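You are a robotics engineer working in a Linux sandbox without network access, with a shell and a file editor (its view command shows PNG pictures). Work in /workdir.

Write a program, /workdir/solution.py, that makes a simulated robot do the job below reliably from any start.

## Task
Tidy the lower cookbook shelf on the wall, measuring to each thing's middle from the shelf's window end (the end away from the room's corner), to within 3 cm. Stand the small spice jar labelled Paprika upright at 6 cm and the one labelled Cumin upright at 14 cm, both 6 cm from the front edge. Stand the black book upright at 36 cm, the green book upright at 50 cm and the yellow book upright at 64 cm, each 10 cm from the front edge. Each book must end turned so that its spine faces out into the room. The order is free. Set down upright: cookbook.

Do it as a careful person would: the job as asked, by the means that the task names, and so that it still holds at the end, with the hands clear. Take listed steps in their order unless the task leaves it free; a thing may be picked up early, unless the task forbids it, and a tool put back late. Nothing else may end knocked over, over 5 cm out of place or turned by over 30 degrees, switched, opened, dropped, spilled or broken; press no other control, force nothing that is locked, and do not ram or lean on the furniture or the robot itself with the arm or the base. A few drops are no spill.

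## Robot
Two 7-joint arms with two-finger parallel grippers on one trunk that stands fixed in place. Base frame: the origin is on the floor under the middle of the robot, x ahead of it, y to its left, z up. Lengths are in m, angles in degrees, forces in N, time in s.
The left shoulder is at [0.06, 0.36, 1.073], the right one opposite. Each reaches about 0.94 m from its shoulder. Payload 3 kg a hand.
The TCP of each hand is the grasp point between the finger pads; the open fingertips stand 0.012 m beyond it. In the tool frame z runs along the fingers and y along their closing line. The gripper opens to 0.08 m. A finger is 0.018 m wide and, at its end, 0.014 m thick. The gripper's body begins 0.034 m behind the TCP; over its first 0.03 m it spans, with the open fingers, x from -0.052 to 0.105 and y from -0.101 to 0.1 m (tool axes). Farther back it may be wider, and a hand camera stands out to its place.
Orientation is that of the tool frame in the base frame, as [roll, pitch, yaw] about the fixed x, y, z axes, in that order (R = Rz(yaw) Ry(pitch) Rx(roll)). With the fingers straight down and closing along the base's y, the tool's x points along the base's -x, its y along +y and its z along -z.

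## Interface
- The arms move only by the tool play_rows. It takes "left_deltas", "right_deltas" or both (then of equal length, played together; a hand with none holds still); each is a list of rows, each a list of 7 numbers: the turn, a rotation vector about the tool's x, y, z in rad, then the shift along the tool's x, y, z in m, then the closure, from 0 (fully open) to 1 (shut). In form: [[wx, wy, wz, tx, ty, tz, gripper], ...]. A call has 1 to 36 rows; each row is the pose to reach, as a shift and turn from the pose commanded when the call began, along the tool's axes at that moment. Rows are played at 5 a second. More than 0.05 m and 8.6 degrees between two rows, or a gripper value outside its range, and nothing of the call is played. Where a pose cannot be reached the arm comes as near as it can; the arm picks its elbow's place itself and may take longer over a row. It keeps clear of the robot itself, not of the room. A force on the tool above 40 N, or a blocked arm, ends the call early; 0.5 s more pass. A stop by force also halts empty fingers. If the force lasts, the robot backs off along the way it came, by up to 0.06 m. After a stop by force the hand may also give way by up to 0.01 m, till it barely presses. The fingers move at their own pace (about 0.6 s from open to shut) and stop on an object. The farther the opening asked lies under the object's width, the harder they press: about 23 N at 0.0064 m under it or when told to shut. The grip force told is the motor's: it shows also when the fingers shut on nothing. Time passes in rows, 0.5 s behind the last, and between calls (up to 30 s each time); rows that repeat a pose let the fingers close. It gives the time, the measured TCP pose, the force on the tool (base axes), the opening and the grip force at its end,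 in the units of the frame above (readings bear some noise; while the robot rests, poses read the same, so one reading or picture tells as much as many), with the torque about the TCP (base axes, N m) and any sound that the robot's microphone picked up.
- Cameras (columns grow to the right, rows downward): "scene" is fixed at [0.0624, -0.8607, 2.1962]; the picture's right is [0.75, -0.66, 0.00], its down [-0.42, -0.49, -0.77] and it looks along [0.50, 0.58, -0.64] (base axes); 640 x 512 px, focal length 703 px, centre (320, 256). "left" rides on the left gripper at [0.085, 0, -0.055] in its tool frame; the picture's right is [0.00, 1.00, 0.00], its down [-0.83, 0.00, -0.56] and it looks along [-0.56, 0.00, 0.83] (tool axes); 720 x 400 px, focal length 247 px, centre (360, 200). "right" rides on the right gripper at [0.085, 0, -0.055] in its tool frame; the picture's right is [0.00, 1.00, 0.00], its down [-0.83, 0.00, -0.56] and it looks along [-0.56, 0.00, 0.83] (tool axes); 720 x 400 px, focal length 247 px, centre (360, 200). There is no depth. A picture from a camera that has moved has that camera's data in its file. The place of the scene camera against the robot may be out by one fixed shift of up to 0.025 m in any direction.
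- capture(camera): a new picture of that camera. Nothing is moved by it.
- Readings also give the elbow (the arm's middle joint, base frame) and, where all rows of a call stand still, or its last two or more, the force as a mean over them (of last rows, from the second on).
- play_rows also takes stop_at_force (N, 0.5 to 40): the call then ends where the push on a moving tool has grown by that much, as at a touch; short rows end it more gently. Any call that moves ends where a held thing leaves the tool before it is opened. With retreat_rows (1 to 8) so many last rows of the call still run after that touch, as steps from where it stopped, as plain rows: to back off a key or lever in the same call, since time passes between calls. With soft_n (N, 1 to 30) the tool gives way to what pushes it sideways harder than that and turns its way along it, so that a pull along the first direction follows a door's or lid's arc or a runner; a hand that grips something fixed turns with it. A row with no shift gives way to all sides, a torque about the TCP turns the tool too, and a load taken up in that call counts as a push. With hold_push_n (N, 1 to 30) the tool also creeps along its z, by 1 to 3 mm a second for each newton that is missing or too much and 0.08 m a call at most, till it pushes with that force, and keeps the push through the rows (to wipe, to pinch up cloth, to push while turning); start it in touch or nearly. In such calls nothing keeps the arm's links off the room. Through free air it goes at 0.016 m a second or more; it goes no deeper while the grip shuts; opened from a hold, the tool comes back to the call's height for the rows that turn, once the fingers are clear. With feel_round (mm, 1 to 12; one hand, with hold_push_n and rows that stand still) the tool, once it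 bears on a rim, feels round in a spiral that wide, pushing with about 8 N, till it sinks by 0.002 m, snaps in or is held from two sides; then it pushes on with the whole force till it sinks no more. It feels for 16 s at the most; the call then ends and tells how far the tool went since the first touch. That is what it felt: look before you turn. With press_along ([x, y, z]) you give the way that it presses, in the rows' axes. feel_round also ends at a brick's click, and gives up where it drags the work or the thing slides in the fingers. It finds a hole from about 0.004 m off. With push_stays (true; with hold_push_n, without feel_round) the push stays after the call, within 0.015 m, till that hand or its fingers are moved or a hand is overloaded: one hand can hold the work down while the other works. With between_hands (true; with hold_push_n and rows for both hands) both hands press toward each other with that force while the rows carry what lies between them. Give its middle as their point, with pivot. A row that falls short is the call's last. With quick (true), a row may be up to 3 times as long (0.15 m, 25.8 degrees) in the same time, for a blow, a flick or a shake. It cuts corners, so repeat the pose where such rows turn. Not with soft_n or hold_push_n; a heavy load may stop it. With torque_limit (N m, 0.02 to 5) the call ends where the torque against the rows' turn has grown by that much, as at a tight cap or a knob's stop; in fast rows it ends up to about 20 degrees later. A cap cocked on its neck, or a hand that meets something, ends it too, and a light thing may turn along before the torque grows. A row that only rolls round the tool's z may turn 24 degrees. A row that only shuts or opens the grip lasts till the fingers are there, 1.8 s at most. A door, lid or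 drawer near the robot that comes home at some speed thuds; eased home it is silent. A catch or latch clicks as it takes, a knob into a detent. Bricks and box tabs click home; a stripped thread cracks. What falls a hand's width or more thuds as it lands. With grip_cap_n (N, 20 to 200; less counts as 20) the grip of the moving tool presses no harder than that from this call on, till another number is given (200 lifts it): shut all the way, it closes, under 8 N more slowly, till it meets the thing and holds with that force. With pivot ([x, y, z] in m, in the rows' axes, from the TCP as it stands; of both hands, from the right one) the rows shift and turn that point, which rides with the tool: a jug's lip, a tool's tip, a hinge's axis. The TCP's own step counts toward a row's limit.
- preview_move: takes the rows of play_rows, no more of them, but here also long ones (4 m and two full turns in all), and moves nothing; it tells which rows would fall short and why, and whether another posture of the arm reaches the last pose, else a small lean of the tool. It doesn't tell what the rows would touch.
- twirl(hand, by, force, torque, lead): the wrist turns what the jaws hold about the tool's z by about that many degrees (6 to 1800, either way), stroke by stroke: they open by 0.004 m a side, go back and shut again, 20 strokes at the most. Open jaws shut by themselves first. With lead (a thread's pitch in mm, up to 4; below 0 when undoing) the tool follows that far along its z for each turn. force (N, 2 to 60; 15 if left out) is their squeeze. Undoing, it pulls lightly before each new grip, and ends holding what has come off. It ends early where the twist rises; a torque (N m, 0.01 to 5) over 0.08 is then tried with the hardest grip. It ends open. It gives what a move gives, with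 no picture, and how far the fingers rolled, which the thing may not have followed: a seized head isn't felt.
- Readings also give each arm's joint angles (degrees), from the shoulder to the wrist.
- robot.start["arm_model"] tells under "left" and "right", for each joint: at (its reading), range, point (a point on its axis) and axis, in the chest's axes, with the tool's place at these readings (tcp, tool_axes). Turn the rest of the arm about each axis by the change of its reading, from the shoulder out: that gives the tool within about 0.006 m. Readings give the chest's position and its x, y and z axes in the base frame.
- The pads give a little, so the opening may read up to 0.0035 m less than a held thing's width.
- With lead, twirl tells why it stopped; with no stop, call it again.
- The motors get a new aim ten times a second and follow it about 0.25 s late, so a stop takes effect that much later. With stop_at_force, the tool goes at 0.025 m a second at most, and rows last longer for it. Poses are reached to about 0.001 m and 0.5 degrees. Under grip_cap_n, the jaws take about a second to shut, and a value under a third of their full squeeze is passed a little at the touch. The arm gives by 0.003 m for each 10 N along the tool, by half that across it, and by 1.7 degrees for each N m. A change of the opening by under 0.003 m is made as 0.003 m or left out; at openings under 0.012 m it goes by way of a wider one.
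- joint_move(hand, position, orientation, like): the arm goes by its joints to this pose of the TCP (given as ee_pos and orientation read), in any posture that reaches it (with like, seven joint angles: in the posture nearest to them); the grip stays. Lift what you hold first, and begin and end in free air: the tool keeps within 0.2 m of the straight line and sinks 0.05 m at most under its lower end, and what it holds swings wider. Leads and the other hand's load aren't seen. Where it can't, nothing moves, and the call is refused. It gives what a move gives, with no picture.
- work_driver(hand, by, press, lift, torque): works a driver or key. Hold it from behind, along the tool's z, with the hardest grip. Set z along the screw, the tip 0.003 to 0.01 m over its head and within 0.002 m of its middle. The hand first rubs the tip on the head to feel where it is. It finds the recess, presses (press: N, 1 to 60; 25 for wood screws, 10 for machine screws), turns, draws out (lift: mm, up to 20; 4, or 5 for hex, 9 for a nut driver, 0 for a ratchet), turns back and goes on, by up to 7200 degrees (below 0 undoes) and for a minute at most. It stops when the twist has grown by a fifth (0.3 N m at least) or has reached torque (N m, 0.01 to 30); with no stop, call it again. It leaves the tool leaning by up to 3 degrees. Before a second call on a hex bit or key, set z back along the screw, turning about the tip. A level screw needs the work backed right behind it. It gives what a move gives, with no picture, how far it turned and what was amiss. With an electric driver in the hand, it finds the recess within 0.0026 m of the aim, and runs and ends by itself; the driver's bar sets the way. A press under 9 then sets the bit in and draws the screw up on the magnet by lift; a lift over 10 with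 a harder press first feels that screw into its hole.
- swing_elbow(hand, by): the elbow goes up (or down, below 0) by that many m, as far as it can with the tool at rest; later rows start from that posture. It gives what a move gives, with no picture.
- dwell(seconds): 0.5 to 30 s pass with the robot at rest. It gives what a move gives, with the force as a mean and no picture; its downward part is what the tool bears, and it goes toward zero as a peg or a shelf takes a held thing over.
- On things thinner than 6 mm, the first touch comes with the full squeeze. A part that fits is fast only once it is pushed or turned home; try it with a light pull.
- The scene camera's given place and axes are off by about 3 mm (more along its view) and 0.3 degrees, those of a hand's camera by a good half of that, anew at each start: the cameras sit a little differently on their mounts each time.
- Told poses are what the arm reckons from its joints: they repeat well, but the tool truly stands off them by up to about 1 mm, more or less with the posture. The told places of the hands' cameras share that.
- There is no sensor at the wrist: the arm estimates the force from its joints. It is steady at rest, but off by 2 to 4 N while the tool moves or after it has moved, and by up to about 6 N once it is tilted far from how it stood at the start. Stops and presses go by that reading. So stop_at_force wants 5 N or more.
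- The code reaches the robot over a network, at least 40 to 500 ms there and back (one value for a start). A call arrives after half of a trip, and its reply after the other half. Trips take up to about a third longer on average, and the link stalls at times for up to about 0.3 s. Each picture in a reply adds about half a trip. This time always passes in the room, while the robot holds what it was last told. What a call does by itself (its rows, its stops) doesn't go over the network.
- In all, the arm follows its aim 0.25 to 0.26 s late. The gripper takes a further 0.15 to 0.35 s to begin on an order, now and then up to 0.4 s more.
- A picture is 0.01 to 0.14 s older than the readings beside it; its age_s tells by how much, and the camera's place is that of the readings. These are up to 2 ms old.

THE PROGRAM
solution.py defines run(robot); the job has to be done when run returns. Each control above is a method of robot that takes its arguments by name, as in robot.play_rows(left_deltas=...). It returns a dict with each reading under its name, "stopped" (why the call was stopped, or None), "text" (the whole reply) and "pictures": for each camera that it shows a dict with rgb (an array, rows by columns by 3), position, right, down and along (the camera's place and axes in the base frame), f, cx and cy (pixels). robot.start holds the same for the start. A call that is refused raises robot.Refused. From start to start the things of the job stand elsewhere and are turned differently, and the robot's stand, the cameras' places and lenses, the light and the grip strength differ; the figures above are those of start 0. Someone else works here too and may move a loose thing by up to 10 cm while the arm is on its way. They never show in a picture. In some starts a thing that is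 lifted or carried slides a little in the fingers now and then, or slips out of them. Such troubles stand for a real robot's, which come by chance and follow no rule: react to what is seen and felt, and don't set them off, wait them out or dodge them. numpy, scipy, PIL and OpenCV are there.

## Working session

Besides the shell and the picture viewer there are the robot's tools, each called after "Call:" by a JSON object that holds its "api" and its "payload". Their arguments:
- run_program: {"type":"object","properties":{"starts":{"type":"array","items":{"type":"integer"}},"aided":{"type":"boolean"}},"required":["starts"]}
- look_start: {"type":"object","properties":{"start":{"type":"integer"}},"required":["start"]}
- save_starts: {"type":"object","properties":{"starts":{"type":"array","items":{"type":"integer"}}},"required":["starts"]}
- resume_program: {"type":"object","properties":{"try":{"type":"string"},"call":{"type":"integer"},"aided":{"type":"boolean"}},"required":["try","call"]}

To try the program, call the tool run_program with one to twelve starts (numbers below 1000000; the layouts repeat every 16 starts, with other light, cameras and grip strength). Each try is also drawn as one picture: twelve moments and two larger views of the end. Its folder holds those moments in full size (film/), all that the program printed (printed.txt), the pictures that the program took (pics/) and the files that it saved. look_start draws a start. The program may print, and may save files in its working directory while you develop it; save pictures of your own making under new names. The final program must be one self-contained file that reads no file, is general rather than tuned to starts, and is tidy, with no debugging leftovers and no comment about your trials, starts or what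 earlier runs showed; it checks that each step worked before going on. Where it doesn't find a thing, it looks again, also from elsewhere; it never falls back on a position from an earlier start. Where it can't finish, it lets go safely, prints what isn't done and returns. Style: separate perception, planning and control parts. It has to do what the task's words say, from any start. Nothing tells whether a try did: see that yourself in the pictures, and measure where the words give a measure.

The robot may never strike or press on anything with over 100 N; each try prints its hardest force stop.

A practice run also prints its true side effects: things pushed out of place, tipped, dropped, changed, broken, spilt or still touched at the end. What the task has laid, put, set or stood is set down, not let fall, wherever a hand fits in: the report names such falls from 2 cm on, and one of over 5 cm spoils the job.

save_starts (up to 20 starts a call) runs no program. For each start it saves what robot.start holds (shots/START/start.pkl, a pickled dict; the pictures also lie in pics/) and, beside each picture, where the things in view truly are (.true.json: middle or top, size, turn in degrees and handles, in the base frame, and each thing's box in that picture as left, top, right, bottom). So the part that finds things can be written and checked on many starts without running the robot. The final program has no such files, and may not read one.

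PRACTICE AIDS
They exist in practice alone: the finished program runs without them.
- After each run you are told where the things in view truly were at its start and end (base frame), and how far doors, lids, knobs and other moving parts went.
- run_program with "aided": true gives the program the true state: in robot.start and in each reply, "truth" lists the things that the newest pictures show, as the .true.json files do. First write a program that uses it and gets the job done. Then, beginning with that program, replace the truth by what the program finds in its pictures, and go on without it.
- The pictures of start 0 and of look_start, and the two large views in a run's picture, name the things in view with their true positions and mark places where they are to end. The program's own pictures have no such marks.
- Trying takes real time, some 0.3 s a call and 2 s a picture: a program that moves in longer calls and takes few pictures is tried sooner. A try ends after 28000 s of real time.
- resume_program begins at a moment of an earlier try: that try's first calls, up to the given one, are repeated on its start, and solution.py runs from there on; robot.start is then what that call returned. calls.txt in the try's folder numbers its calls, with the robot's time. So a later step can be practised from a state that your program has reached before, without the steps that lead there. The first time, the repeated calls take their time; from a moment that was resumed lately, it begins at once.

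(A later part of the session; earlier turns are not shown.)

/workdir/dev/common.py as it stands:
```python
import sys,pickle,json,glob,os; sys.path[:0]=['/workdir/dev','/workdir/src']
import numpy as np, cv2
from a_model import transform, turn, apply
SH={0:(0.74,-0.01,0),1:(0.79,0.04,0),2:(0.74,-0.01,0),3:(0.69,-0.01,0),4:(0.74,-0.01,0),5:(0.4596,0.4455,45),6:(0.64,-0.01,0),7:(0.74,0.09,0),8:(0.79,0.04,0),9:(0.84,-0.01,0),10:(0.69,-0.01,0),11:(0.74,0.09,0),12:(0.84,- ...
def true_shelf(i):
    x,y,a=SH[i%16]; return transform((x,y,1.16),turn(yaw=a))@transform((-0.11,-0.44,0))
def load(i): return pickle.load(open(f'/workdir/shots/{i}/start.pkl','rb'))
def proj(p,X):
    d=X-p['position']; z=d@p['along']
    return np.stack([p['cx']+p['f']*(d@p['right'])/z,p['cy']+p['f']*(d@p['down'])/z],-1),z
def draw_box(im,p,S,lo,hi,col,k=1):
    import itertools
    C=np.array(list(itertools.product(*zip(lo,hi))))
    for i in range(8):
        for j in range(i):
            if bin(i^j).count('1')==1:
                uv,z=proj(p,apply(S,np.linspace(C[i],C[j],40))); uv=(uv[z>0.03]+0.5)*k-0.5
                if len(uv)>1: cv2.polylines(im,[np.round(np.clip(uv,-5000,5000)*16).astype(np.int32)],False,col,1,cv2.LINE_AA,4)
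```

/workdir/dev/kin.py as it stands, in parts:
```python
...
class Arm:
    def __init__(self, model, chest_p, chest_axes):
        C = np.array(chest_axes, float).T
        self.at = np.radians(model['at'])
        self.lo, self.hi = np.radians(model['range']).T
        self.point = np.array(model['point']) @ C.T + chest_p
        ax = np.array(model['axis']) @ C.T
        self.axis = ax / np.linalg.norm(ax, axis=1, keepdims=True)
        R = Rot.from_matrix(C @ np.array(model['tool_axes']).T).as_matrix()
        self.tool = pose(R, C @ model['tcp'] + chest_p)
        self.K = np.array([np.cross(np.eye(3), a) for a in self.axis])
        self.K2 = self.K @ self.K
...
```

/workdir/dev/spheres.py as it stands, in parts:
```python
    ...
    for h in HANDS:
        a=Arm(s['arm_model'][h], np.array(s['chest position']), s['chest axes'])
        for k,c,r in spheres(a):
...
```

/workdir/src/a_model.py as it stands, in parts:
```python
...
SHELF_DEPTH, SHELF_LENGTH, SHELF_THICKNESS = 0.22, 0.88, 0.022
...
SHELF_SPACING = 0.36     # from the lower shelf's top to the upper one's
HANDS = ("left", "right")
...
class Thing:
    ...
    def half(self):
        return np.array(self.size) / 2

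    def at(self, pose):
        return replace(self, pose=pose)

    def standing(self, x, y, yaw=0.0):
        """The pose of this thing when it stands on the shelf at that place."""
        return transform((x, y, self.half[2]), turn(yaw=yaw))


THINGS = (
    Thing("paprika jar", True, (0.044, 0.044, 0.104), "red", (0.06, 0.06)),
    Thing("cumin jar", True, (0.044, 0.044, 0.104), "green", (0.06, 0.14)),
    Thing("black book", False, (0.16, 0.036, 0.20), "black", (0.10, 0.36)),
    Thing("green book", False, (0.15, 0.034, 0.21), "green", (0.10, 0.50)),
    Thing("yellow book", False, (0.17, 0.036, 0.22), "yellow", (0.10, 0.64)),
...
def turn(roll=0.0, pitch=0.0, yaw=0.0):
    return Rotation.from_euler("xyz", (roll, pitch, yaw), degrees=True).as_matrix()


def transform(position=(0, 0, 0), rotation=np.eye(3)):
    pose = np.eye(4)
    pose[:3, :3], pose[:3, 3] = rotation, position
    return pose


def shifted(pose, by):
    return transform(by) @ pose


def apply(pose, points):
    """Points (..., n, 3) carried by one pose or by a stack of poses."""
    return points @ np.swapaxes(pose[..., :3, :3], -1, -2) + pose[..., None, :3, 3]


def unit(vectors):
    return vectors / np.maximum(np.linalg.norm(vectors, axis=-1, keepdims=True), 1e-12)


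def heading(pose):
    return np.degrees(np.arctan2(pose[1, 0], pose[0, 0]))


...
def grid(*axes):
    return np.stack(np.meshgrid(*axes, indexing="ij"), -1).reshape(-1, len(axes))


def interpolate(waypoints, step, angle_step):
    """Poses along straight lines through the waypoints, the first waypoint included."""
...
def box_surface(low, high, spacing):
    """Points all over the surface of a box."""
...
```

View /workdir/view/a.png

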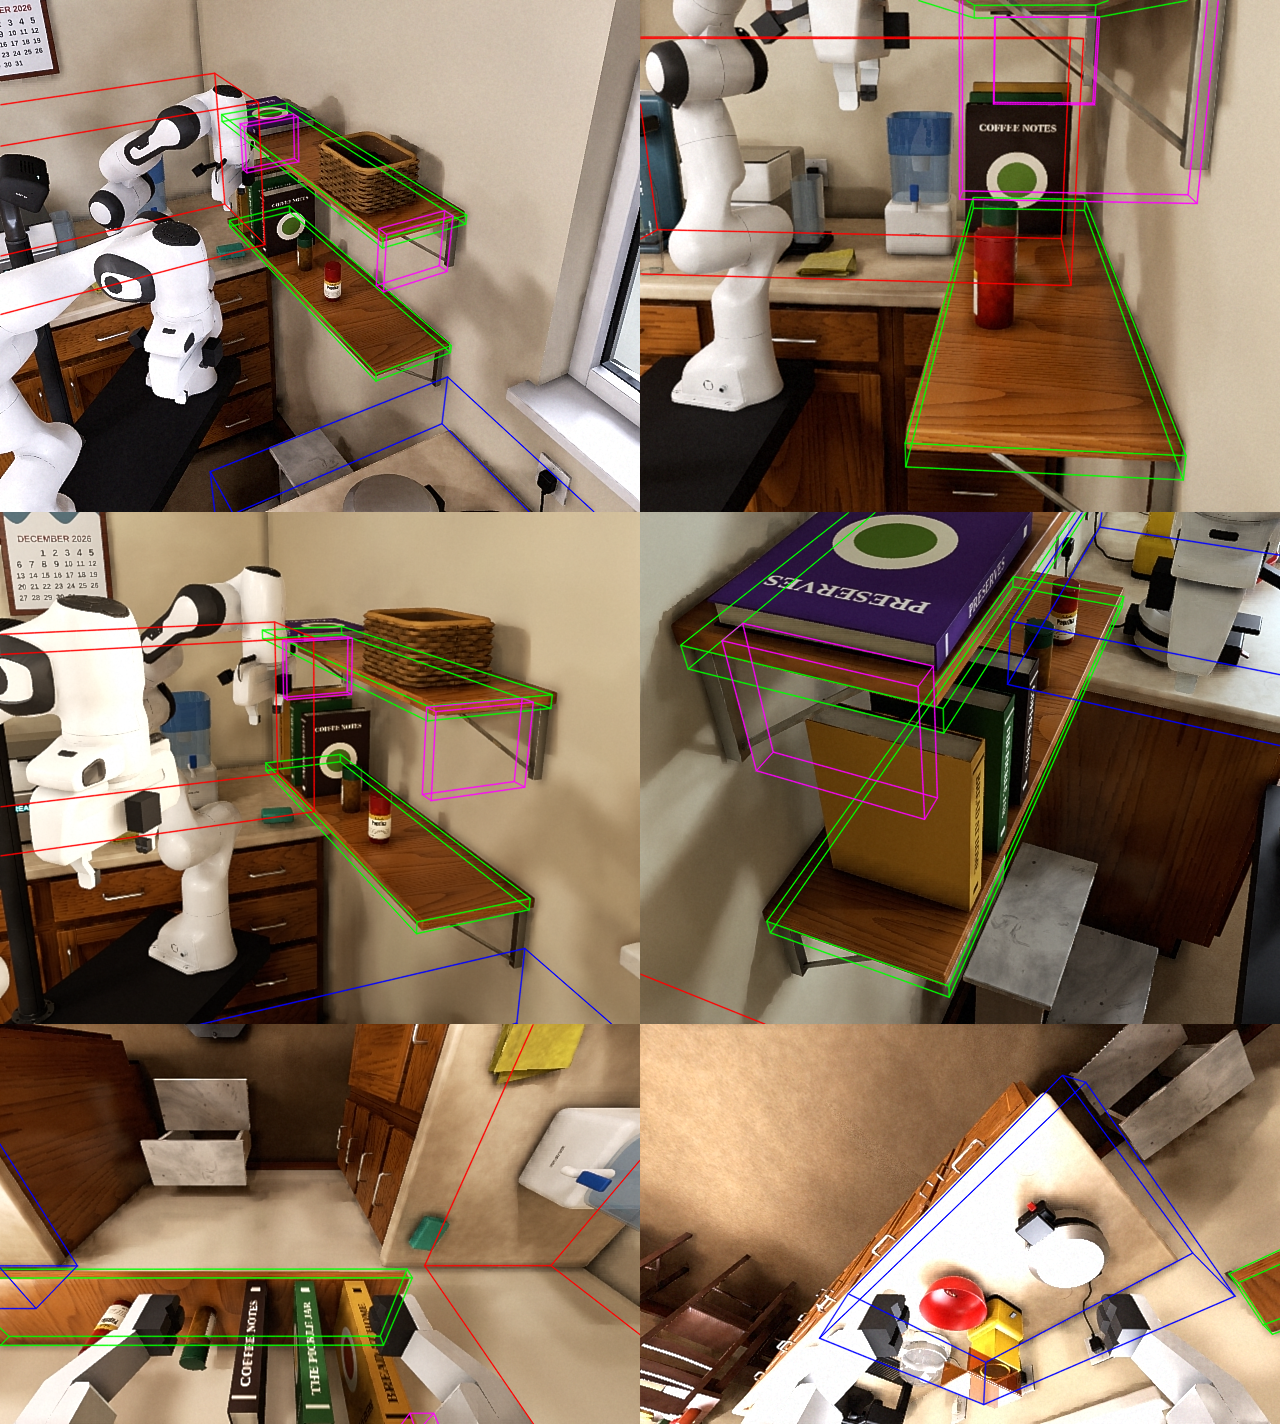

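```bash
cd /workdir; grep -m1 "left_joint" runs/004_start0/printed.txt; cat > dev/t3.py <<'EOF'
from common import *
def ray(i,u,v):
    p=load(i)['pictures']['scene']; d=p['along']+(u-p['cx'])/p['f']*p['right']+(v-p['cy'])/p['f']*p['down']; return p['position'],d
o,d=ray(69,30,498); X=o+d*(0.74-o[2])/d[2]; print('mast foot',X)
o,d=ray(21,62,425); print('mast foot',o+d*(0.74-o[2])/d[2])
o,d=ray(21,22,175); t=((X-o)[:2]@d[:2])/(d[:2]@d[:2]); print('head',o+t*d, 'px size',t/703)
EOF
python3 dev/t3.py
cat > src/c_plan.py <<'EOF'
# ======================================================================================
# Planning
# ======================================================================================

FULL_OPENING = 0.08
CAMERA_IN_TOOL = np.array([0.085, 0.0, -0.055])
CAMERA_LEAN = 34.0       # degrees between a hand camera's view and the fingers
LIFT = 0.012             # things are carried this high, so that a slip does no harm
STANDOFF = 0.035         # how far the hand stays in front of the shelf between two jobs
MIN_HAND_GAP, GOOD_HAND_GAP = 0.003, 0.012
MIN_ARM_GAP, GOOD_ARM_GAP = 0.008, 0.04

# The fixed surroundings, as (low corner, high corner) in the shelf frame.
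BOARD = ((0, 0, -SHELF_THICKNESS), (SHELF_DEPTH, SHELF_LENGTH, 0))
FURNITURE = (
    ((0, 0, SHELF_SPACING - SHELF_THICKNESS), (SHELF_DEPTH, SHELF_LENGTH, SHELF_SPACING + 0.12)),
    ((SHELF_DEPTH, -2, -2), (1, 3, 2)),                   # wall
    ((0.04, 0.02, 0.27), (SHELF_DEPTH, 0.06, 0.34)),      # brackets of the upper shelf
    ((0.13, 0.02, 0.20), (SHELF_DEPTH, 0.06, 0.27)),
    ((0.04, 0.82, 0.27), (SHELF_DEPTH, 0.86, 0.34)),
    ((0.13, 0.82, 0.20), (SHELF_DEPTH, 0.86, 0.27)),
    ((-2, 0.9, -2), (1, 3, -0.2)),                        # counters and what stands on them
    ((-2, 1.16, -2), (1, 3, 0.2)),
    ((-0.45, -2, -2), (1, 0.05, -0.1)),
    ((-0.45, -2, -2), (1, -0.3, 0.15)),
)


def tool_rotation(pitch, yaw=0.0, camera_up=True):
    """Fingers pointing at the wall, dipped by pitch, swung by yaw and closing level."""
    level = np.array([[0.0, 0.0, 1.0], [0.0, -1.0, 0.0], [1.0, 0.0, 0.0]])
    return turn(0.0 if camera_up else 180.0, pitch, yaw) @ level


class HandShape:
    """Points on the surface of a hand, in the tool frame."""

    def __init__(self, spacing):
        self.body = np.vstack([
            box_surface((-0.021, -0.102, -0.06), (0.021, 0.102, -0.034), spacing),
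            box_surface((-0.034, -0.102, -0.10), (0.034, 0.102, -0.06), 2 * spacing),
            box_surface((0.03, -0.008, -0.085), (0.07, 0.008, -0.06), spacing),
            box_surface((0.068, -0.018, -0.088), (0.108, 0.018, -0.045), spacing),
        ])
        finger = box_surface((-0.0105, 0, -0.034), (0.0105, 0.014, 0.012), spacing)
        finger[:, 1] *= np.interp(finger[:, 2], (-0.034, -0.004), (1.9, 1.0))
        self.finger = finger

    def points(self, opening):
        finger = self.finger + (0, opening / 2, 0)
        return np.vstack([self.body, finger, finger * (1, -1, 1)])


FINE_HAND, ROUGH_HAND = HandShape(0.009), HandShape(0.035)


def box_distance(points, half):
    outside = np.abs(points) - half
    return np.linalg.norm(np.maximum(outside, 0), axis=-1) + np.minimum(outside.max(-1), 0)


def thing_distance(points, thing):
    local = (points - thing.pose[:3, 3]) @ thing.pose[:3, :3]
    if thing.is_jar:
        return box_distance(np.stack([np.hypot(local[..., 0], local[..., 1]), local[..., 2]], -1),
                            thing.half[1:])
    return box_distance(local, thing.half)


def distance(points, things=(), boxes=(BOARD,) + FURNITURE):
    """Signed distance from each point to the nearest of these things and boxes."""
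    nearest = np.full(points.shape[:-1], 1.0)
    low, high = points.reshape(-1, 3).min(0) - 0.15, points.reshape(-1, 3).max(0) + 0.15
    for a, b in np.array(boxes, float).reshape(-1, 2, 3):
        if (a < high).all() and (b > low).all():
            nearest = np.minimum(nearest, box_distance(points - (a + b) / 2, (b - a) / 2))
    for thing in things:
        nearest = np.minimum(nearest, thing_distance(points, thing))
    return nearest


def skin(thing):
    """Points on the surface of a thing, in its own frame."""
    if not thing.is_jar:
        return box_surface(-thing.half, thing.half, 0.018)
    angle, z = grid(np.linspace(0, 2 * np.pi, 16, endpoint=False), np.linspace(-1, 1, 6)).T
    return np.stack([np.cos(angle), np.sin(angle), z], -1) * thing.half


def shortfall(value, wanted):
    return np.maximum(0.0, 1.0 - value / wanted) ** 2


class Arm:
    """Kinematics and bulk of one arm in the base frame. Postures come in stacks, in radians."""

    def __init__(self, reading, hand):
        model = reading["arm_model"][hand]
        chest = transform(reading["chest position"],
                          Rotation.from_matrix(np.array(reading["chest axes"]).T).as_matrix())
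        self.rest = np.radians(model["at"])
        self.low, self.high = np.radians(model["range"]).T
        self.points = apply(chest, np.array(model["point"]))
        self.axes = unit(np.array(model["axis"]) @ chest[:3, :3].T)
        self.rest_tool = chest @ transform(
            model["tcp"], Rotation.from_matrix(np.array(model["tool_axes"]).T).as_matrix())
        self.cross = np.array([np.cross(np.eye(3), axis) for axis in self.axes])
        self.shoulder = self.points[1]
        self.ball_links, self.ball_centres, self.ball_radii = map(np.array, zip(*self._bulk()))

    def _bulk(self):
        """Balls (link, centre, radius) that cover the arm in its rest posture."""
        upper = unit(self.points[2] - self.shoulder)
        elbow, wrist, flange = self.points[[3, 4, 6]]
        fore = self.axes[4] * np.sign(self.axes[4] @ (wrist - elbow))
        bulge = self.axes[5] * np.sign(self.axes[0, 2])
        x, y, z = self.rest_tool[:3, :3].T
        balls = [(1, self.shoulder + d * upper, 0.065) for d in (0.18, 0.26)]
        balls += [(2, elbow + d * self.axes[3], 0.062) for d in (-0.055, 0.055)]
        balls += [(3, wrist - d * fore, 0.062) for d in (0.32, 0.26, 0.2)]
        balls += [(4, wrist - d * fore + side * bulge, radius) for d, side, radius in
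                  ((0.14, 0.05, 0.045), (0.075, 0.075, 0.045), (0.0, 0.075, 0.055))]
        balls += [(5, wrist, 0.055)] + [(5, flange - d * z, 0.048) for d in (0.145, 0.09, 0.04)]
        balls += [(6, flange - 0.02 * z + 0.06 * unit(a * x + b * y), 0.026)
                  for a in (-1, 0, 1) for b in (-1, 1)]
        return balls

    def _links(self, postures):
        angles = (np.atleast_2d(postures) - self.rest)[..., None, None]
        joints = np.tile(np.eye(4), (len(angles), 7, 1, 1))
        spin = np.eye(3) + np.sin(angles) * self.cross + (1 - np.cos(angles)) * (self.cross @ self.cross)
        joints[..., :3, :3] = spin
        joints[..., :3, 3] = self.points - (spin @ self.points[..., None])[..., 0]
        for i in range(1, 7):
            joints[:, i] = joints[:, i - 1] @ joints[:, i]
        return joints

    def _tool_and_jacobian(self, postures):
        links = self._links(postures)
        tool = links[:, 6] @ self.rest_tool
        axes = (links[..., :3, :3] @ self.axes[..., None])[..., 0]
        levers = tool[:, None, :3, 3] - apply(links, self.points[:, None])[:, :, 0]
        return tool, np.concatenate([np.cross(axes, levers), axes / 4], 2).transpose(0, 2, 1)

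    def tool(self, postures):
        return self._links(postures)[:, 6] @ self.rest_tool

    def balls(self, postures):
        return apply(self._links(postures)[:, self.ball_links], self.ball_centres[:, None])[:, :, 0]

    def slack(self, postures):
        """Degrees left to the nearest joint limit."""
        return np.degrees(np.minimum(postures - self.low, self.high - postures).min(-1))

    def agility(self, postures):
        """Near zero where the tool can no longer move in some direction."""
        return np.linalg.svd(self._tool_and_jacobian(postures)[1], compute_uv=False)[:, -1]

    def solve(self, targets, seeds, rounds):
        """Postures near the seeds, drawn away from the limits, and whether they reach the targets."""
        postures = np.array(seeds, float)
        middle, span = (self.low + self.high) / 2, (self.high - self.low) / 2
        for left in range(rounds, -1, -1):
            tool, jacobian = self._tool_and_jacobian(postures)
            spin = Rotation.from_matrix(targets[:, :3, :3] @ tool[:, :3, :3].transpose(0, 2, 1))
            error = np.hstack([targets[:, :3, 3] - tool[:, :3, 3], spin.as_rotvec() / 4])
            if left == 0:
                return postures, np.linalg.norm(error, axis=1) < 0.001
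            off_middle = (postures - middle) / span
            drift = -(0.04 * off_middle + 0.25 * off_middle ** 7) * (left > 3)
            rest = error[..., None] - jacobian @ drift[..., None]
            damped = jacobian @ jacobian.transpose(0, 2, 1) + 2e-4 * np.eye(6)
            step = drift + (jacobian.transpose(0, 2, 1) @ np.linalg.solve(damped, rest))[..., 0]
            step /= np.maximum(1.0, np.abs(step).max(1, keepdims=True) / 0.4)
            postures = np.clip(postures + step, self.low + 0.03, self.high - 0.03)


@dataclass(frozen=True, eq=False)
class Option:
    """One way to move a thing: how to hold it, how to stand it and which way to carry it."""
    grip: np.ndarray         # the tool's pose in the thing's frame
    opening: float
    target: np.ndarray       # the thing's pose once it is set down
    lane: tuple              # None for straight across, else (x, lift) to carry it at
    cost: float


class Route:
    """The tool poses with which an option moves a thing from where it is now."""

    def __init__(self, thing, option):
        self.thing, self.option = thing, option
        grasp, release = thing.pose @ option.grip, option.target @ option.grip
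        self.entry = self._way_out(grasp)[::-1]
        self.exit = self._way_out(release)
        self.carry = [grasp, shifted(grasp, (0, 0, LIFT))]
        over_target = shifted(release, (self._sag_allowance(release), 0, LIFT))
        if option.lane is not None:
            x, lift = option.lane
            self.carry += [shifted(tool, (x - pose[0, 3], 0, lift))
                           for tool, pose in ((grasp, thing.pose), (release, option.target))]
        self.carry += [over_target, release]

    def _sag_allowance(self, release):
        """A lifted book swings in the grip and trails its far corner: it is lowered round that."""
        if self.thing.is_jar:
            return 0.0
        return LIFT * release[2, 3] / (self.thing.half[0] - self.option.grip[0, 3])

    def _way_out(self, tool):
        """From a grasp straight back till the fingers are free, then out in front of the shelf."""
        free = shifted(tool, -0.06 * unit(tool[:3, 2] * (1, 1, 0)))
        deepest = apply(free, ROUGH_HAND.points(FULL_OPENING))[:, 0].max()
        return [tool, free, shifted(free, (min(0.0, -STANDOFF - deepest), 0, 0))]

    def waypoints(self):
        return self.entry + self.carry[1:] + self.exit[1:]

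    def carry_gap(self, tools, others):
        """The least gap that the hand and its load leave at these tool poses."""
        load = apply(tools @ np.linalg.inv(self.option.grip), skin(self.thing))
        hand = apply(tools, FINE_HAND.points(self.thing.size[1]))
        return min(distance(load, others, FURNITURE).min(), distance(hand, others).min())

    def gap(self, others):
        """The least gap on the whole way; the search ends at the first stretch that is too tight."""
        least = 1.0
        hand = FINE_HAND.points(self.option.opening)
        for tools in (self.entry[-1:], self.exit[:1], self.entry, self.exit):
            least = min(least, distance(apply(interpolate(tools, 0.015, 5), hand), others).min())
            if least < MIN_HAND_GAP:
                return least
        return min(least, self.carry_gap(interpolate(self.carry, 0.02, 6), others))


def jar_grips(jar):
    """(grip, cost) from many sides for a standing jar, taken by its body under the lid."""
    for (pitch, height), yaw in itertools.product(((12, 0.064), (22, 0.068)), range(-75, 76, 15)):
        rotation = tool_rotation(pitch, yaw)
        tool = transform(jar.pose[:3, 3] * (1, 1, 0) + (0, 0, height) - 0.003 * rotation[:, 2], rotation)
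        yield np.linalg.inv(jar.pose) @ tool, abs(yaw) / 150 + pitch / 200


def book_grips(book):
    """(grip, cost) over the spine, each as deep as the hand's body allows."""
    body = FINE_HAND.body[np.abs(FINE_HAND.body[:, 1]) < 0.03]
    top = book.size[2]
    styles = [(0, True, 0.1), (8, True, 0.1), (15, True, top - 0.06), (22, True, top - 0.045),
              (30, True, top - 0.04), (38, True, top - 0.035), (10, False, 0.13), (25, False, 0.13),
              (35, False, top - 0.025), (50, False, top - 0.02), (62, False, top - 0.016)]
    for pitch, camera_up, height in styles:
        for depth in np.arange(0.03, 0.013, -0.002):
            grip = transform((depth - book.half[0], 0, height - book.half[2]),
                             tool_rotation(pitch, 0, camera_up))
            if box_distance(apply(grip, body), book.half).min() > 0.0035:
                yield grip, (0.03 - depth) * 20 + (height - 0.1) * 4 + 0.3 * (not camera_up)
                break


def options(thing, place):
    """All ways to stand a thing at a place, the most natural first."""
    lanes = [(None, 0.0)]
    if thing.is_jar:
        lanes += [((x, LIFT), 0.6) for x in (0.03, 0.1, 0.17)] + [((-0.03, LIFT), 3.0), ((0.06, 0.13), 3.0)]
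    found = []
    for grip, grip_cost in (jar_grips if thing.is_jar else book_grips)(thing):
        if thing.is_jar:
            fingers = (thing.pose @ grip)[:3, 2]
            spin = heading(thing.pose) - np.degrees(np.arctan2(fingers[1], fingers[0]))
            targets = [(thing.standing(*place, spin + yaw), abs(yaw) / 150) for yaw in (-30, -15, 0, 15, 30)]
        else:
            targets = [(thing.standing(*place), 0.0)]
        for (target, target_cost), (lane, lane_cost), (play, play_cost) in itertools.product(
                targets, lanes, ((0.024, 0.0), (0.013, 0.4))):
            found.append(Option(grip, thing.size[1] + play, target, lane,
                                grip_cost + target_cost + lane_cost + play_cost))
    return sorted(found, key=lambda option: option.cost)


@dataclass(frozen=True, eq=False)
class Plan:
    hand: str
    posture: np.ndarray      # in which the arm begins
    cost: float
    option: Option = None


class Planner:
    """Chooses hands, grips, viewpoints and ways through the air. It moves nothing."""

    def __init__(self, start):
        self.arms = {hand: Arm(start, hand) for hand in HANDS}
        self.random = np.random.default_rng(0)
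        mast = [(-0.14, 0.0, z, 0.04) for z in np.arange(0.8, 1.4, 0.06)] + [(-0.14, 0.0, 1.45, 0.1)]
        feet = [(*(arm.shoulder - (0, 0, d)), 0.095) for arm in self.arms.values() for d in (0, 0.12, 0.24)]
        self.trunk = np.array(mast + feet)

    def arm_gap(self, hand, stack, world, postures, with_hand):
        """For each posture of a stack, its gap to the room, the things and the rest of the robot."""
        arm, idle = self.arms[hand], next(other for other in HANDS if other != hand)
        shape = ROUGH_HAND.points(FULL_OPENING)
        balls, tools = arm.balls(stack), arm.tool(stack)
        to_shelf = np.linalg.inv(world.shelf)
        gap = (distance(apply(to_shelf, balls), world.known()) - arm.ball_radii).min(1)
        if with_hand:
            gap = np.minimum(gap, distance(apply(to_shelf @ tools, shape), world.known()).min(1))
        palm = np.array([(0, y, -0.065) for y in (-0.07, 0, 0.07)] + [(0.085, 0, -0.065), (0, 0, -0.015)])
        centres = np.concatenate([balls, apply(tools, palm)], 1)
        radii = np.append(arm.ball_radii, np.full(len(palm), 0.04))
        idle_centres = np.vstack([self.arms[idle].balls(postures[idle])[0],
                                  apply(self.arms[idle].tool(postures[idle])[0], palm)])
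        fixed = np.vstack([self.trunk, np.column_stack([idle_centres, radii])])
        apart = np.linalg.norm(centres[:, :, None] - fixed[:, :3], axis=-1) - radii[:, None] - fixed[:, 3]
        links = np.append(arm.ball_links, np.full(len(palm), 6))
        near, far = links <= 1, links >= 5
        folded = (np.linalg.norm(centres[:, near, None] - centres[:, None, far], axis=-1)
                  - radii[near, None] - radii[far])
        return np.minimum(gap, np.minimum(apart.min((1, 2)), folded.min((1, 2))))

    def _follow(self, hand, paths, world, postures, with_hand, seeds=8):
        """For each path of tool poses, the best posture to begin it in and that one's cost."""
        arm = self.arms[hand]
        owner = np.repeat(np.arange(len(paths)), seeds)
        stack = self.random.uniform(arm.low, arm.high, (len(owner), 7)) * 0.6 + 0.2 * (arm.low + arm.high)
        stack[::seeds] = postures[hand]
        first, cost = None, np.zeros(len(owner))
        for step in range(max(map(len, paths))):
            targets = world.shelf @ np.array([paths[i][min(step, len(paths[i]) - 1)] for i in owner])
            before = stack
            stack, good = arm.solve(targets, stack, 8 if step else 45)
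            gap = self.arm_gap(hand, stack, world, postures, with_hand)
            good &= gap > MIN_ARM_GAP
            if step:
                good &= np.abs(stack - before).max(1) < 0.6
            else:
                first = stack
            strain = (3 * shortfall(arm.slack(stack), 30) + 2 * shortfall(gap, GOOD_ARM_GAP)
                      + 4 * shortfall(arm.agility(stack), 0.07))
            owner, stack, first, cost = owner[good], stack[good], first[good], np.maximum(cost, strain)[good]
            if not good.any():
                break
        cost += 0.06 * np.linalg.norm(first - postures[hand], axis=1) + 0.5 * shortfall(np.pi - np.abs(first[:, [0, 2]]).max(1), np.pi / 2)
        return {owner[i]: (first[i], cost[i]) for i in np.argsort(-cost)}

    def moves(self, name, place, world, postures, batch=10):
        """Plans that stand a thing at a place, the best first."""
        thing, others = world.things[name], world.known(but=name)
        plans, pending = [], []
        for option in options(thing, place) + [None]:
            done = option is None or any(plan.cost < option.cost for plan in plans)
            if not done:
                route = Route(thing, option)
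                gap = route.gap(others)
                if gap >= MIN_HAND_GAP:
                    pending.append((route, option.cost + 3 * shortfall(gap, GOOD_HAND_GAP)))
            if pending and (done or len(pending) == batch):
                paths = [interpolate(route.waypoints(), 0.06, 15) for route, _ in pending]
                for hand in HANDS:
                    for i, (posture, cost) in self._follow(hand, paths, world, postures, False).items():
                        plans.append(Plan(hand, posture, pending[i][1] + cost, pending[i][0].option))
                pending = []
            if done:
                break
        return sorted(plans, key=lambda plan: plan.cost)

    def views(self, hand, eye_y, aim_y, world, postures):
        """Plans that bring a hand's camera before the shelf near eye_y, looking at aim_y."""
        tools, costs = [], []
        for back, aside, up, camera_up in itertools.product(
                (0.2, 0.26, 0.32), (-0.12, 0.0, 0.12), (0.2, 0.26, 0.32), (True, False)):
            eye = np.array([-back, eye_y + aside, up])
            sight = unit(np.array([0.06, aim_y, 0.06]) - eye)
            pitch = np.degrees(np.arcsin(-sight[2])) + (4 - CAMERA_LEAN if camera_up else CAMERA_LEAN - 10)
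            rotation = tool_rotation(pitch, np.degrees(np.arctan2(sight[1], sight[0])), camera_up)
            tools.append([transform(eye - rotation @ CAMERA_IN_TOOL, rotation)])
            costs.append(3 * abs(back - 0.26) + 4 * abs(aside) + 3 * abs(up - 0.26) + 0.4 * (not camera_up))
        found = self._follow(hand, tools, world, postures, True, seeds=4)
        return sorted((Plan(hand, posture, costs[i] + cost) for i, (posture, cost) in found.items()),
                      key=lambda plan: plan.cost)

    def joint_way(self, hand, goal, world, postures):
        """Postures through which straight joint moves reach the goal freely, or None."""
        arm, start = self.arms[hand], postures[hand]
        start_gap, goal_gap = self.arm_gap(hand, np.array([start, goal]), world, postures, True)

        def is_free(a, b):
            stack = np.linspace(a, b, int(np.abs(b - a).max() / 0.06) + 2)
            needed = np.minimum(GOOD_ARM_GAP, np.minimum(
                start_gap - 0.005 + 0.015 * np.abs(stack - start).max(1),
                goal_gap - 0.005 + 0.015 * np.abs(stack - goal).max(1)))
            return (self.arm_gap(hand, stack, world, postures, True) > needed).all()

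        if is_free(start, goal):
            return [goal]
        shares, spread = self.random.uniform(0, 1, (2, 600, 1))
        vias = start + shares * (goal - start) + spread * self.random.normal(0, 0.7, (600, 7))
        vias = np.clip(vias, arm.low + 0.12, arm.high - 0.12)
        vias = vias[self.arm_gap(hand, vias, world, postures, True) > GOOD_ARM_GAP]
        vias = vias[np.argsort(np.linalg.norm(vias - start, axis=1) + np.linalg.norm(vias - goal, axis=1))]
        onward, homeward = [], []
        for via in vias[:150]:
            from_start, to_goal = is_free(start, via), is_free(via, goal)
            if from_start and to_goal:
                return [via, goal]
            onward += [via] * int(from_start)
            homeward += [via] * int(to_goal)
        for a, b in itertools.product(onward[:8], homeward[:8]):
            if is_free(a, b):
                return [a, b, goal]
        return None


EOF
cat > dev/t4.py <<'EOF'
from common import *
import time
exec(open('src/a_model.py').read()+open('src/c_plan.py').read())
np.set_printoptions(precision=0,suppress=True,linewidth=200)
class W:
    def known(s,but=None): return [t for n,t in s.things.items() if n!=but and t.pose is not None]
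def true_world(i):
    w=W(); w.shelf=true_shelf(i); w.things={}
    for t,xy in zip(THINGS[2:],((0.085,0.603),(0.08,0.689),(0.09,0.779))): w.things[t.name]=t.at(t.standing(*xy))
    for c in ('scene','left','right'):
        for t in json.load(open(f'shots/{i}/pics/000_{c}.true.json'))['things']:
            for T in THINGS[:2]:
                if T.name==t['name']: w.things[T.name]=T.at(T.standing(*apply(np.linalg.inv(w.shelf),np.array([t['centre']]))[0,:2]))
    return w
if __name__=='__main__':
  for i in map(int,sys.argv[1:]):
    s=load(i); P=Planner(s); w=true_world(i); q={h:np.radians(s[h+'_joint angles']) for h in HANDS}
    print('== start',i)
    def go(h,goal):
        way=P.joint_way(h,goal,w,q); q[h]=goal; return way and len(way)
    def watch(h):
        t=time.time(); v=P.views(h,*dict(left=(0.72,0.6),right=(0.1,0.25))[h],w,q)
        T=np.linalg.inv(w.shelf)@P.arms[h].tool(v[0].posture)[0]
        print('  view',h,round(v[0].cost,2),np.degrees(v[0].posture),apply(T,CAMERA_IN_TOOL[None])[0]*100,'up',T[2,0]>0,go(h,v[0].posture),round(time.time()-t,1))
    watch('right'); watch('left'); last=None
    for T in THINGS:
        t=time.time(); pl=P.moves(T.name,T.goal,w,q)
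        if not pl: print(T.name,'NO PLAN'); w.things[T.name]=T.at(T.standing(*T.goal)); continue
        p=pl[0]; r=Route(w.things[T.name],p.option); g=r.entry[-1]; e=r.exit[0]
        if last and last!=p.hand: watch(last)
        last=p.hand
        print(' ',T.name,p.hand,round(p.cost,2),'pitch %.0f yaw %.0f->%.0f up %s z %.3f depth %.3f open %.3f'%(np.degrees(np.arcsin(-g[2,2])),np.degrees(np.arctan2(g[1,2],g[0,2])),np.degrees(np.arctan2(e[1,2],e[0,2])),g[2,0]>0,g[2,3],p.option.grip[0,3]+T.half[0],p.option.opening),p.option.lane,'gap %.3f'%r.gap(w.known(T.name)),np.degrees(p.posture),go(p.hand,p.posture),round(time.time()-t,1))
        st=p.posture[None]
        for tp in interpolate(r.waypoints(),0.05,10): st,_=P.arms[p.hand].solve((w.shelf@tp)[None],st,8)
        q[p.hand]=st[0]
        w.things[T.name]=T.at(p.option.target)
EOF
python3 dev/t4.py 0 5 6 11 9
```

```text
left_joint angles: [14.5, -46.8, 3.7, 142.8, -107.1, 17.6, -69.5]
mast foot [-0.17649959  0.01008689  0.74      ]
mast foot [-0.23876273  0.06715481  0.74      ]
head [-0.14637483  0.03595227  1.56897687] px size 0.002293965762256799
== start 0
  view right 0.99 [  6. -52.  -2. 150.  96.  25.  80.] [-20.  10.  26.] up True None 0.3
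  view left 0.97 [ 11. -37.   3. 114.   6.  68.  -7.] [-26.  72.  26.] up False None 0.2
  paprika jar right 1.09 pitch 12 yaw 15->-0 up True z 0.065 depth 0.019 open 0.068 None gap 0.010 [  70.  -40.  -52.  139. -135.   22.  -72.] None 7.9
  cumin jar right 0.82 pitch 12 yaw 0->-30 up True z 0.065 depth 0.019 open 0.068 None gap 0.014 [  54.  -18.  -23.  133. -113.   36.  -63.] 1 5.9
  black book right 2.82 pitch 15 yaw 0->0 up True z 0.140 depth 0.022 open 0.060 None gap 0.003 [ 36.  12.  19.  92. -85.  54. -85.] 1 0.5
green book NO PLAN
  view right 1.03 [ 17. -40.  -9. 115.   4.  69. -17.] [-26.  10.  26.] up False None 0.3
  yellow book left 0.88 pitch 8 yaw 0->0 up True z 0.100 depth 0.026 open 0.060 None gap 0.022 [  50.  -39.  -44.  138. -135.   22.  -67.] None 0.9
== start 5
  view right 0.67 [ 24. -29.  10. 134. 113.  42.  66.] [-26.  10.  26.] up True None 0.2
  view left 1.14 [-22. -72.  -4. 106.  -4. 116.  -3.] [-26.  72.  32.] up False 1 0.1
  paprika jar right 0.89 pitch 12 yaw 30->-0 up True z 0.065 depth 0.019 open 0.068 None gap 0.044 [-39. -17.  88. 114. 121.  34.  67.] None 11.2
  cumin jar right 1.68 pitch 22 yaw 15->-30 up True z 0.069 depth 0.019 open 0.068 None gap 0.013 [ 29.  17.  41.  98. -92.  12. -96.] None 12.3
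  black book right 4.19 pitch 15 yaw 0->0 up True z 0.140 depth 0.022 open 0.060 None gap 0.003 [ 65.  29.  25.  70. -87.  43. -96.] None 0.6
green book NO PLAN
yellow book NO PLAN
== start 6
  view right 1.0 [ 16. -55.  -5. 123.   4.  77. -14.] [-26.  10.  26.] up False None 0.2
  view left 0.97 [ 11. -52.   5. 122.   7.  75.  -5.] [-26.  72.  26.] up False None 0.2
  paprika jar right 1.1 pitch 12 yaw 0->0 up True z 0.065 depth 0.019 open 0.068 None gap 0.027 [  23.  -44.   -7.  153. -115.   21.  -65.] None 13.8
  cumin jar right 1.27 pitch 12 yaw 0->0 up True z 0.065 depth 0.019 open 0.068 None gap 0.009 [  35.  -30.    4.  145. -100.   38.  -65.] None 17.3
  view right 1.07 [ 10. -55.  -3. 123.   8.  77. -17.] [-26.  10.  26.] up False None 0.2
  black book left 2.54 pitch 15 yaw 0->0 up True z 0.140 depth 0.022 open 0.060 None gap 0.003 [ 45. -41. -11. 144. -90.  37. -88.] None 0.8
green book NO PLAN
  yellow book left 0.99 pitch 8 yaw 0->0 up True z 0.100 depth 0.026 open 0.060 None gap 0.022 [  28.  -53.  -27.  153. -126.   16.  -73.] None 0.7
== start 11
  view right 0.93 [ 10. -58.  15. 150. 127.   8.  66.] [-26.  10.  26.] up True None 0.2
  view left 0.99 [ 42. -45. -23. 114. -17.  72.  -0.] [-26.  72.  26.] up False None 0.2
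  paprika jar right 0.95 pitch 12 yaw 0->-15 up True z 0.065 depth 0.019 open 0.068 None gap 0.044 [  53.   -3.  -10.  119. -100.   43.  -66.] None 12.8
  cumin jar right 2.23 pitch 12 yaw 75->-15 up True z 0.065 depth 0.021 open 0.068 None gap 0.009 [-38. -14.  77. 118. 114.  42.  67.] None 7.5
  black book right 3.33 pitch 15 yaw 0->0 up True z 0.140 depth 0.022 open 0.060 None gap 0.003 [ 49.  29.  15.  67. -83.  62. -91.] None 0.6
green book NO PLAN
  view right 0.84 [  51.  -64.  -33.  151. -124.   11.  -85.] [-26.  10.  26.] up True None 0.2
  yellow book left 0.77 pitch 8 yaw 0->0 up True z 0.100 depth 0.026 open 0.060 None gap 0.022 [  60.  -59.  -61.  138. -133.   23.  -94.] None 0.7
== start 9
  view right 0.67 [  0. -43.   2. 143. 116.  26.  64.] [-26.  10.  26.] up True None 0.2
  view left 0.7 [-15. -44.  26. 140. 130.  21.  66.] [-26.  72.  26.] up True None 0.3
  paprika jar right 0.99 pitch 12 yaw 30->-0 up True z 0.065 depth 0.019 open 0.068 None gap 0.026 [-64. -33.  82. 116. 134.  25.  74.] None 9.3
  cumin jar right 1.84 pitch 22 yaw 30->-15 up True z 0.069 depth 0.020 open 0.068 None gap 0.008 [ -44.   31.   83.  106. -105.   19. -101.] None 10.3
black book NO PLAN
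green book NO PLAN
  view right 0.75 [  66.  -67.  -57.  138. -124.    7. -106.] [-26.  10.  26.] up True None 0.2
  yellow book left 0.95 pitch 8 yaw 0->0 up True z 0.100 depth 0.026 open 0.060 None gap 0.022 [  84.  -44.  -70.  123. -136.   31.  -81.] None 0.9
```

```bash
cd /workdir; python3 - <<'EOF'
s=open('src/c_plan.py').read()
a=s.index("def distance(points"); b=s.index("def skin(")
s=s[:a]+'''def distance(points, things=(), boxes=(BOARD,) + FURNITURE, far=0.03):
    """Signed distance from each point to the nearest of these things and boxes, up to far."""
    flat = points.reshape(-1, 3)
    nearest = np.full(len(flat), far)
    x, y, z = np.ascontiguousarray(flat.T)

    def around(middle, half):
        (x0, y0, z0), (x1, y1, z1) = middle - half - far, middle + half + far
        return np.flatnonzero((x > x0) & (x < x1) & (y > y0) & (y < y1) & (z > z0) & (z < z1))

    for low, high in np.array(boxes, float).reshape(-1, 2, 3):
        middle, half = (low + high) / 2, (high - low) / 2
        near = around(middle, half)
        nearest[near] = np.minimum(nearest[near], box_distance(flat[near] - middle, half))
    for thing in things:
        near = around(thing.pose[:3, 3], np.abs(thing.pose[:3, :3]) @ thing.half)
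        nearest[near] = np.minimum(nearest[near], thing_distance(flat[near], thing))
    return nearest.reshape(points.shape[:-1])


'''+s[b:]
a=s.index("@dataclass(frozen=True, eq=False)\nclass Option"); b=s.index("def jar_grips(")
s=s[:a]+'''@dataclass(frozen=True, eq=False)
class Route:
    """One way to move a thing, and the tool poses that follow from it."""
    thing: Thing
    grip: np.ndarray         # the tool's pose in the thing's frame
    target: np.ndarray       # the thing's pose once it is set down
    play: float = 0.024      # by how much the fingers open wider than the thing to go round it
    lane: tuple = None       # None for straight across, else (x, lift) to carry it at

    @property
    def opening(self):
        return self.thing.size[1] + self.play

    @property
    def release_opening(self):
        return self.thing.size[1] + 0.016

    @property
    def entry(self):
        return way_out(self.thing.pose @ self.grip)[::-1]

    @property
    def exit(self):
        return way_out(self.target @ self.grip)

    @property
    def carry(self):
        grasp, release = self.thing.pose @ self.grip, self.target @ self.grip
        tools = [grasp, shifted(grasp, (0, 0, LIFT))]
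        if self.lane is not None:
            x, lift = self.lane
            tools += [shifted(grasp, (x - self.thing.pose[0, 3], 0, lift)),
                      shifted(release, (x - self.target[0, 3], 0, lift))]
        return tools + [shifted(release, (self._swing(release), 0, LIFT)), release]

    def _swing(self, release):
        """A lifted book swings in the grip and trails its far corner: it is lowered round that."""
        if self.thing.is_jar:
            return 0.0
        return LIFT * release[2, 3] / (self.thing.half[0] - self.grip[0, 3])

    def waypoints(self):
        return self.entry + self.carry[1:] + self.exit[1:]

    def carry_gap(self, waypoints, others):
        """The least gap that the hand and its load leave along these tool poses."""
        tools = interpolate(waypoints, 0.02, 6)
        load = apply(tools @ np.linalg.inv(self.grip), skin(self.thing))
        return min(distance(load, others, FURNITURE).min(), hand_gap(waypoints, self.thing.size[1], others))

    def settled(self, others):
        """(route, cost) with the opening and lane that suit the neighbours best, or None."""
        def gap_cost(gap):
            return 2 * shortfall(gap, GOOD_HAND_GAP) if gap >= MIN_HAND_GAP else np.inf

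        def cheapest(choices, gap_of):
            best, best_cost = None, np.inf
            for choice, cost in choices:
                if cost < best_cost and (cost := cost + gap_cost(gap_of(choice))) < best_cost:
                    best, best_cost = choice, cost
            return best, best_cost

        route, entry_cost = cheapest(
            [(replace(self, play=play), cost) for play, cost in ((0.026, 0.0), (0.02, 0.1), (0.013, 0.4))],
            lambda choice: hand_gap(choice.entry, choice.opening, others))
        exit_cost = gap_cost(hand_gap(self.exit, self.release_opening, others))
        if not np.isfinite(entry_cost + exit_cost):
            return None
        route, carry_cost = cheapest([(replace(route, lane=lane), cost) for lane, cost in lanes(self.thing)],
                                     lambda choice: choice.carry_gap(choice.carry, others))
        return route and (route, max(entry_cost, exit_cost) + carry_cost)


def way_out(tool):
    """From a grasp straight back till the fingers are free, then out in front of the shelf."""
    free = shifted(tool, -0.06 * unit(tool[:3, 2] * (1, 1, 0)))
    deepest = apply(free, ROUGH_HAND.points(FULL_OPENING))[:, 0].max()
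    return [tool, free, shifted(free, (min(0.0, -STANDOFF - deepest), 0, 0))]


def hand_gap(waypoints, opening, others):
    return distance(apply(interpolate(waypoints, 0.015, 6), FINE_HAND.points(opening)), others).min()


def lanes(thing):
    """(lane, cost): straight across, along the shelf, and as a last resort before or over things."""
    if thing.is_jar:
        return [(None, 0.0), ((0.035, LIFT), 0.4), ((0.1, LIFT), 0.4), ((0.17, LIFT), 0.6),
                ((-0.02, LIFT), 3.0), ((0.06, 0.13), 3.0)]
    return [(None, 0.0), ((thing.half[0], LIFT), 0.05), ((thing.half[0] - 0.025, LIFT), 0.5)]


'''+s[b:]
a=s.index("def options("); b=s.index("class Planner")
s=s[:a]+'''def routes(thing, place):
    """(route, cost) for all ways to hold a thing and stand it at a place, the most natural first."""
    found = []
    for grip, cost in (jar_grips if thing.is_jar else book_grips)(thing):
        if thing.is_jar:
            fingers = (thing.pose @ grip)[:3, 2]
            spin = heading(thing.pose) - np.degrees(np.arctan2(fingers[1], fingers[0]))
            found += [(Route(thing, grip, thing.standing(*place, spin + yaw)), cost + abs(yaw) / 100)
                      for yaw in (-25, 0, 25)]
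        else:
            found.append((Route(thing, grip, thing.standing(*place)), cost))
    return sorted(found, key=lambda pair: pair[1])


@dataclass(frozen=True, eq=False)
class Plan:
    hand: str
    posture: np.ndarray      # in which the arm begins
    cost: float
    route: Route = None


'''+s[b:]
a=s.index("    def moves("); b=s.index("    def views(")
s=s[:a]+'''    def moves(self, name, place, world, postures, batch=12):
        """Plans that stand a thing at a place, the best first."""
        others, plans = world.known(but=name), []
        candidates = routes(world.things[name], place)
        for first in range(0, len(candidates), batch):
            if any(plan.cost < candidates[first][1] + 0.6 for plan in plans):
                break
            settled = [(route.settled(others), cost) for route, cost in candidates[first:first + batch]]
            free = [(found[0], found[1] + cost) for found, cost in settled if found]
            paths = [interpolate(route.waypoints(), 0.06, 15) for route, _ in free]
            for hand in HANDS if free else ():
                for i, (posture, cost) in self._follow(hand, paths, world, postures, False).items():
                    plans.append(Plan(hand, posture, free[i][1] + cost, free[i][0]))
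        return sorted(plans, key=lambda plan: plan.cost)

'''+s[b:]
s=s.replace("mast = [(-0.14, 0.0, z, 0.04) for z in np.arange(0.8, 1.4, 0.06)] + [(-0.14, 0.0, 1.45, 0.1)]","mast = [(-0.18, 0.0, z, 0.04) for z in np.arange(0.8, 1.5, 0.06)] + [(-0.16, 0.0, 1.56, 0.1)]")
s=s.replace("distance(apply(to_shelf, balls), world.known())","distance(apply(to_shelf, balls), world.known(), far=0.12)")
s=s.replace("distance(apply(to_shelf @ tools, shape), world.known()).min(1)","distance(apply(to_shelf @ tools, shape), world.known(), far=0.06).min(1)")
s=s.replace("""        apart = np.linalg.norm(centres[:, :, None] - fixed[:, :3], axis=-1) - radii[:, None] - fixed[:, 3]
        links = np.append(arm.ball_links, np.full(len(palm), 6))
        near, far = links <= 1, links >= 5
""","""        links = np.append(arm.ball_links, np.full(len(palm), 6))
        near, far = links <= 1, links >= 5
        apart = np.linalg.norm(centres[:, ~near, None] - fixed[:, :3], axis=-1) - radii[~near, None] - fixed[:, 3]
""")
open('src/c_plan.py','w').write(s)
s=open('dev/t4.py').read()
s=s.replace("r=Route(w.things[T.name],p.option)","r=p.route").replace("p.option","r").replace("'gap %.3f'%r.gap(w.known(T.name))","'gap %.3f'%r.carry_gap(r.carry,w.known(T.name))").replace("r.lane,","r.lane and '%.3f'%r.lane[0],")
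open('dev/t4.py','w').write(s)
EOF
python3 dev/t4.py 0 5 6 11 9
```

```text
== start 0
  view right 0.49 [  6. -52.  -2. 150.  96.  25.  80.] [-20.  10.  26.] up True 1 0.1
  view left 0.47 [ 11. -37.   3. 114.   6.  68.  -7.] [-26.  72.  26.] up False 1 0.1
  paprika jar right 0.62 pitch 12 yaw 15->-0 up True z 0.065 depth 0.019 open 0.070 None gap 0.015 [-36. -39.  52. 137. 140.  16.  67.] 1 0.1
  cumin jar right 0.41 pitch 12 yaw 0->0 up True z 0.065 depth 0.019 open 0.070 None gap 0.010 [-56. -48.  80. 118. 140.  -6.  90.] 2 0.4
  view right 0.41 [  0. -52.   1. 150.  98.  30.  80.] [-20.  10.  26.] up True 1 0.1
  black book left 1.88 pitch 15 yaw 0->0 up True z 0.140 depth 0.022 open 0.062 0.080 gap 0.005 [ -37.  -38.   55.  140.   12.   -7. -160.] 1 0.3
  green book left 1.81 pitch 8 yaw 0->0 up True z 0.100 depth 0.026 open 0.060 0.075 gap 0.005 [  64.  -39.  -44.  139. -126.   36.  -72.] 1 0.2
  yellow book left 0.19 pitch 8 yaw 0->0 up True z 0.100 depth 0.026 open 0.062 None gap 0.022 [  58.  -46.  -50.  140. -132.   28.  -77.] 2 0.3
== start 5
  view right 0.17 [ 24. -29.  10. 134. 113.  42.  66.] [-26.  10.  26.] up True 1 0.1
  view left 0.64 [-31. -71.  -5. 107.  -1. 116.  -9.] [-26.  72.  32.] up False 1 0.1
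  paprika jar right 0.51 pitch 12 yaw 15->-0 up True z 0.065 depth 0.019 open 0.070 None gap 0.030 [-44. -27.  95. 108. 135.  19.  68.] 1 0.2
  cumin jar right 1.28 pitch 22 yaw 15->-25 up True z 0.069 depth 0.019 open 0.070 None gap 0.013 [ 31.  17.  39.  98. -91.  12. -96.] 1 0.9
  black book right 2.06 pitch 8 yaw 0->0 up True z 0.100 depth 0.026 open 0.062 0.080 gap 0.005 [  66.   29.   22.   76. -103.   43.  -79.] 2 0.3
green book NO PLAN
  view right 0.28 [ 53. -29. -13. 132. 110.  30.  61.] [-26.  10.  26.] up True 1 0.1
  yellow book left 3.89 pitch 35 yaw 0->0 up False z 0.195 depth 0.020 open 0.062 None gap 0.019 [-77. -84. -11. 149.  21.  69. -38.] 2 0.3
== start 6
  view right 0.5 [ 16. -55.  -5. 123.   4.  77. -14.] [-26.  10.  26.] up False 1 0.1
  view left 0.47 [ 11. -52.   5. 122.   7.  75.  -5.] [-26.  72.  26.] up False 1 0.1
  paprika jar right 0.6 pitch 12 yaw 0->0 up True z 0.065 depth 0.019 open 0.070 None gap 0.027 [  20.  -43.   -5.  153. -115.   19.  -63.] 2 0.3
  cumin jar right 0.76 pitch 12 yaw 0->0 up True z 0.065 depth 0.019 open 0.070 None gap 0.010 [  35.  -30.    4.  145. -100.   38.  -65.] 1 0.3
  black book right 1.7 pitch 8 yaw 0->0 up True z 0.100 depth 0.026 open 0.062 0.080 gap 0.005 [ 51.   3.  12. 109. -93.  62. -70.] 2 0.5
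  green book right 1.78 pitch 8 yaw 0->0 up True z 0.100 depth 0.026 open 0.060 0.075 gap 0.005 [ 45.  18.  26.  91. -96.  71. -74.] 2 0.3
  yellow book right 0.16 pitch -0 yaw 0->0 up True z 0.100 depth 0.030 open 0.062 None gap 0.022 [  56.   36.   23.   68. -106.   78.  -78.] 2 0.3
== start 11
  view right 0.43 [ 10. -58.  15. 150. 127.   8.  66.] [-26.  10.  26.] up True 2 0.4
  view left 0.49 [ 42. -45. -23. 114. -17.  72.  -0.] [-26.  72.  26.] up False 1 0.1
  paprika jar right 0.59 pitch 12 yaw 30->-0 up True z 0.065 depth 0.019 open 0.070 None gap 0.030 [-42. -38.  74. 122. 142.  15.  72.] 1 0.3
  cumin jar right 1.42 pitch 12 yaw 60->0 up True z 0.065 depth 0.021 open 0.070 0.035 gap 0.010 [-46. -18.  88. 113. 127.  26.  65.] 2 0.9
  black book right 1.86 pitch 8 yaw 0->0 up True z 0.100 depth 0.026 open 0.062 0.080 gap 0.005 [ -74.  -64.   93.   80.   -5.   28. -110.] 2 0.6
green book NO PLAN
  view right 0.48 [ 10. -57.  15. 149. 128.   8.  65.] [-26.  10.  26.] up True 1 0.1
  yellow book left 0.27 pitch 8 yaw 0->0 up True z 0.100 depth 0.026 open 0.062 None gap 0.022 [  59.  -58.  -61.  138. -133.   22.  -92.] 2 0.6
== start 9
  view right 0.17 [  0. -43.   2. 143. 116.  26.  64.] [-26.  10.  26.] up True 1 0.1
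  view left 0.22 [ -7. -41.  20. 139. 133.  17.  59.] [-26.  72.  26.] up True 1 0.1
  paprika jar right 0.54 pitch 12 yaw 30->-0 up True z 0.065 depth 0.019 open 0.070 None gap 0.030 [-63. -24.  84. 114. 137.  19.  63.] 1 0.2
  cumin jar right 1.14 pitch 22 yaw 30->-25 up True z 0.069 depth 0.020 open 0.070 None gap 0.012 [ -43.   29.   82.  106. -104.   17. -100.] 2 0.9
black book NO PLAN
  view right 0.25 [  66.  -66.  -57.  138. -124.    7. -106.] [-26.  10.  26.] up True 1 0.1
  green book left 2.49 pitch 30 yaw 0->0 up True z 0.170 depth 0.014 open 0.060 0.075 gap 0.005 [   4.  -11.    6.  118.  -28.   16. -147.] 1 0.3
  yellow book left 0.82 pitch 8 yaw 0->0 up True z 0.100 depth 0.026 open 0.062 None gap 0.022 [  65.  -19.  -60.  118. -146.   14.  -49.] 2 0.2
```

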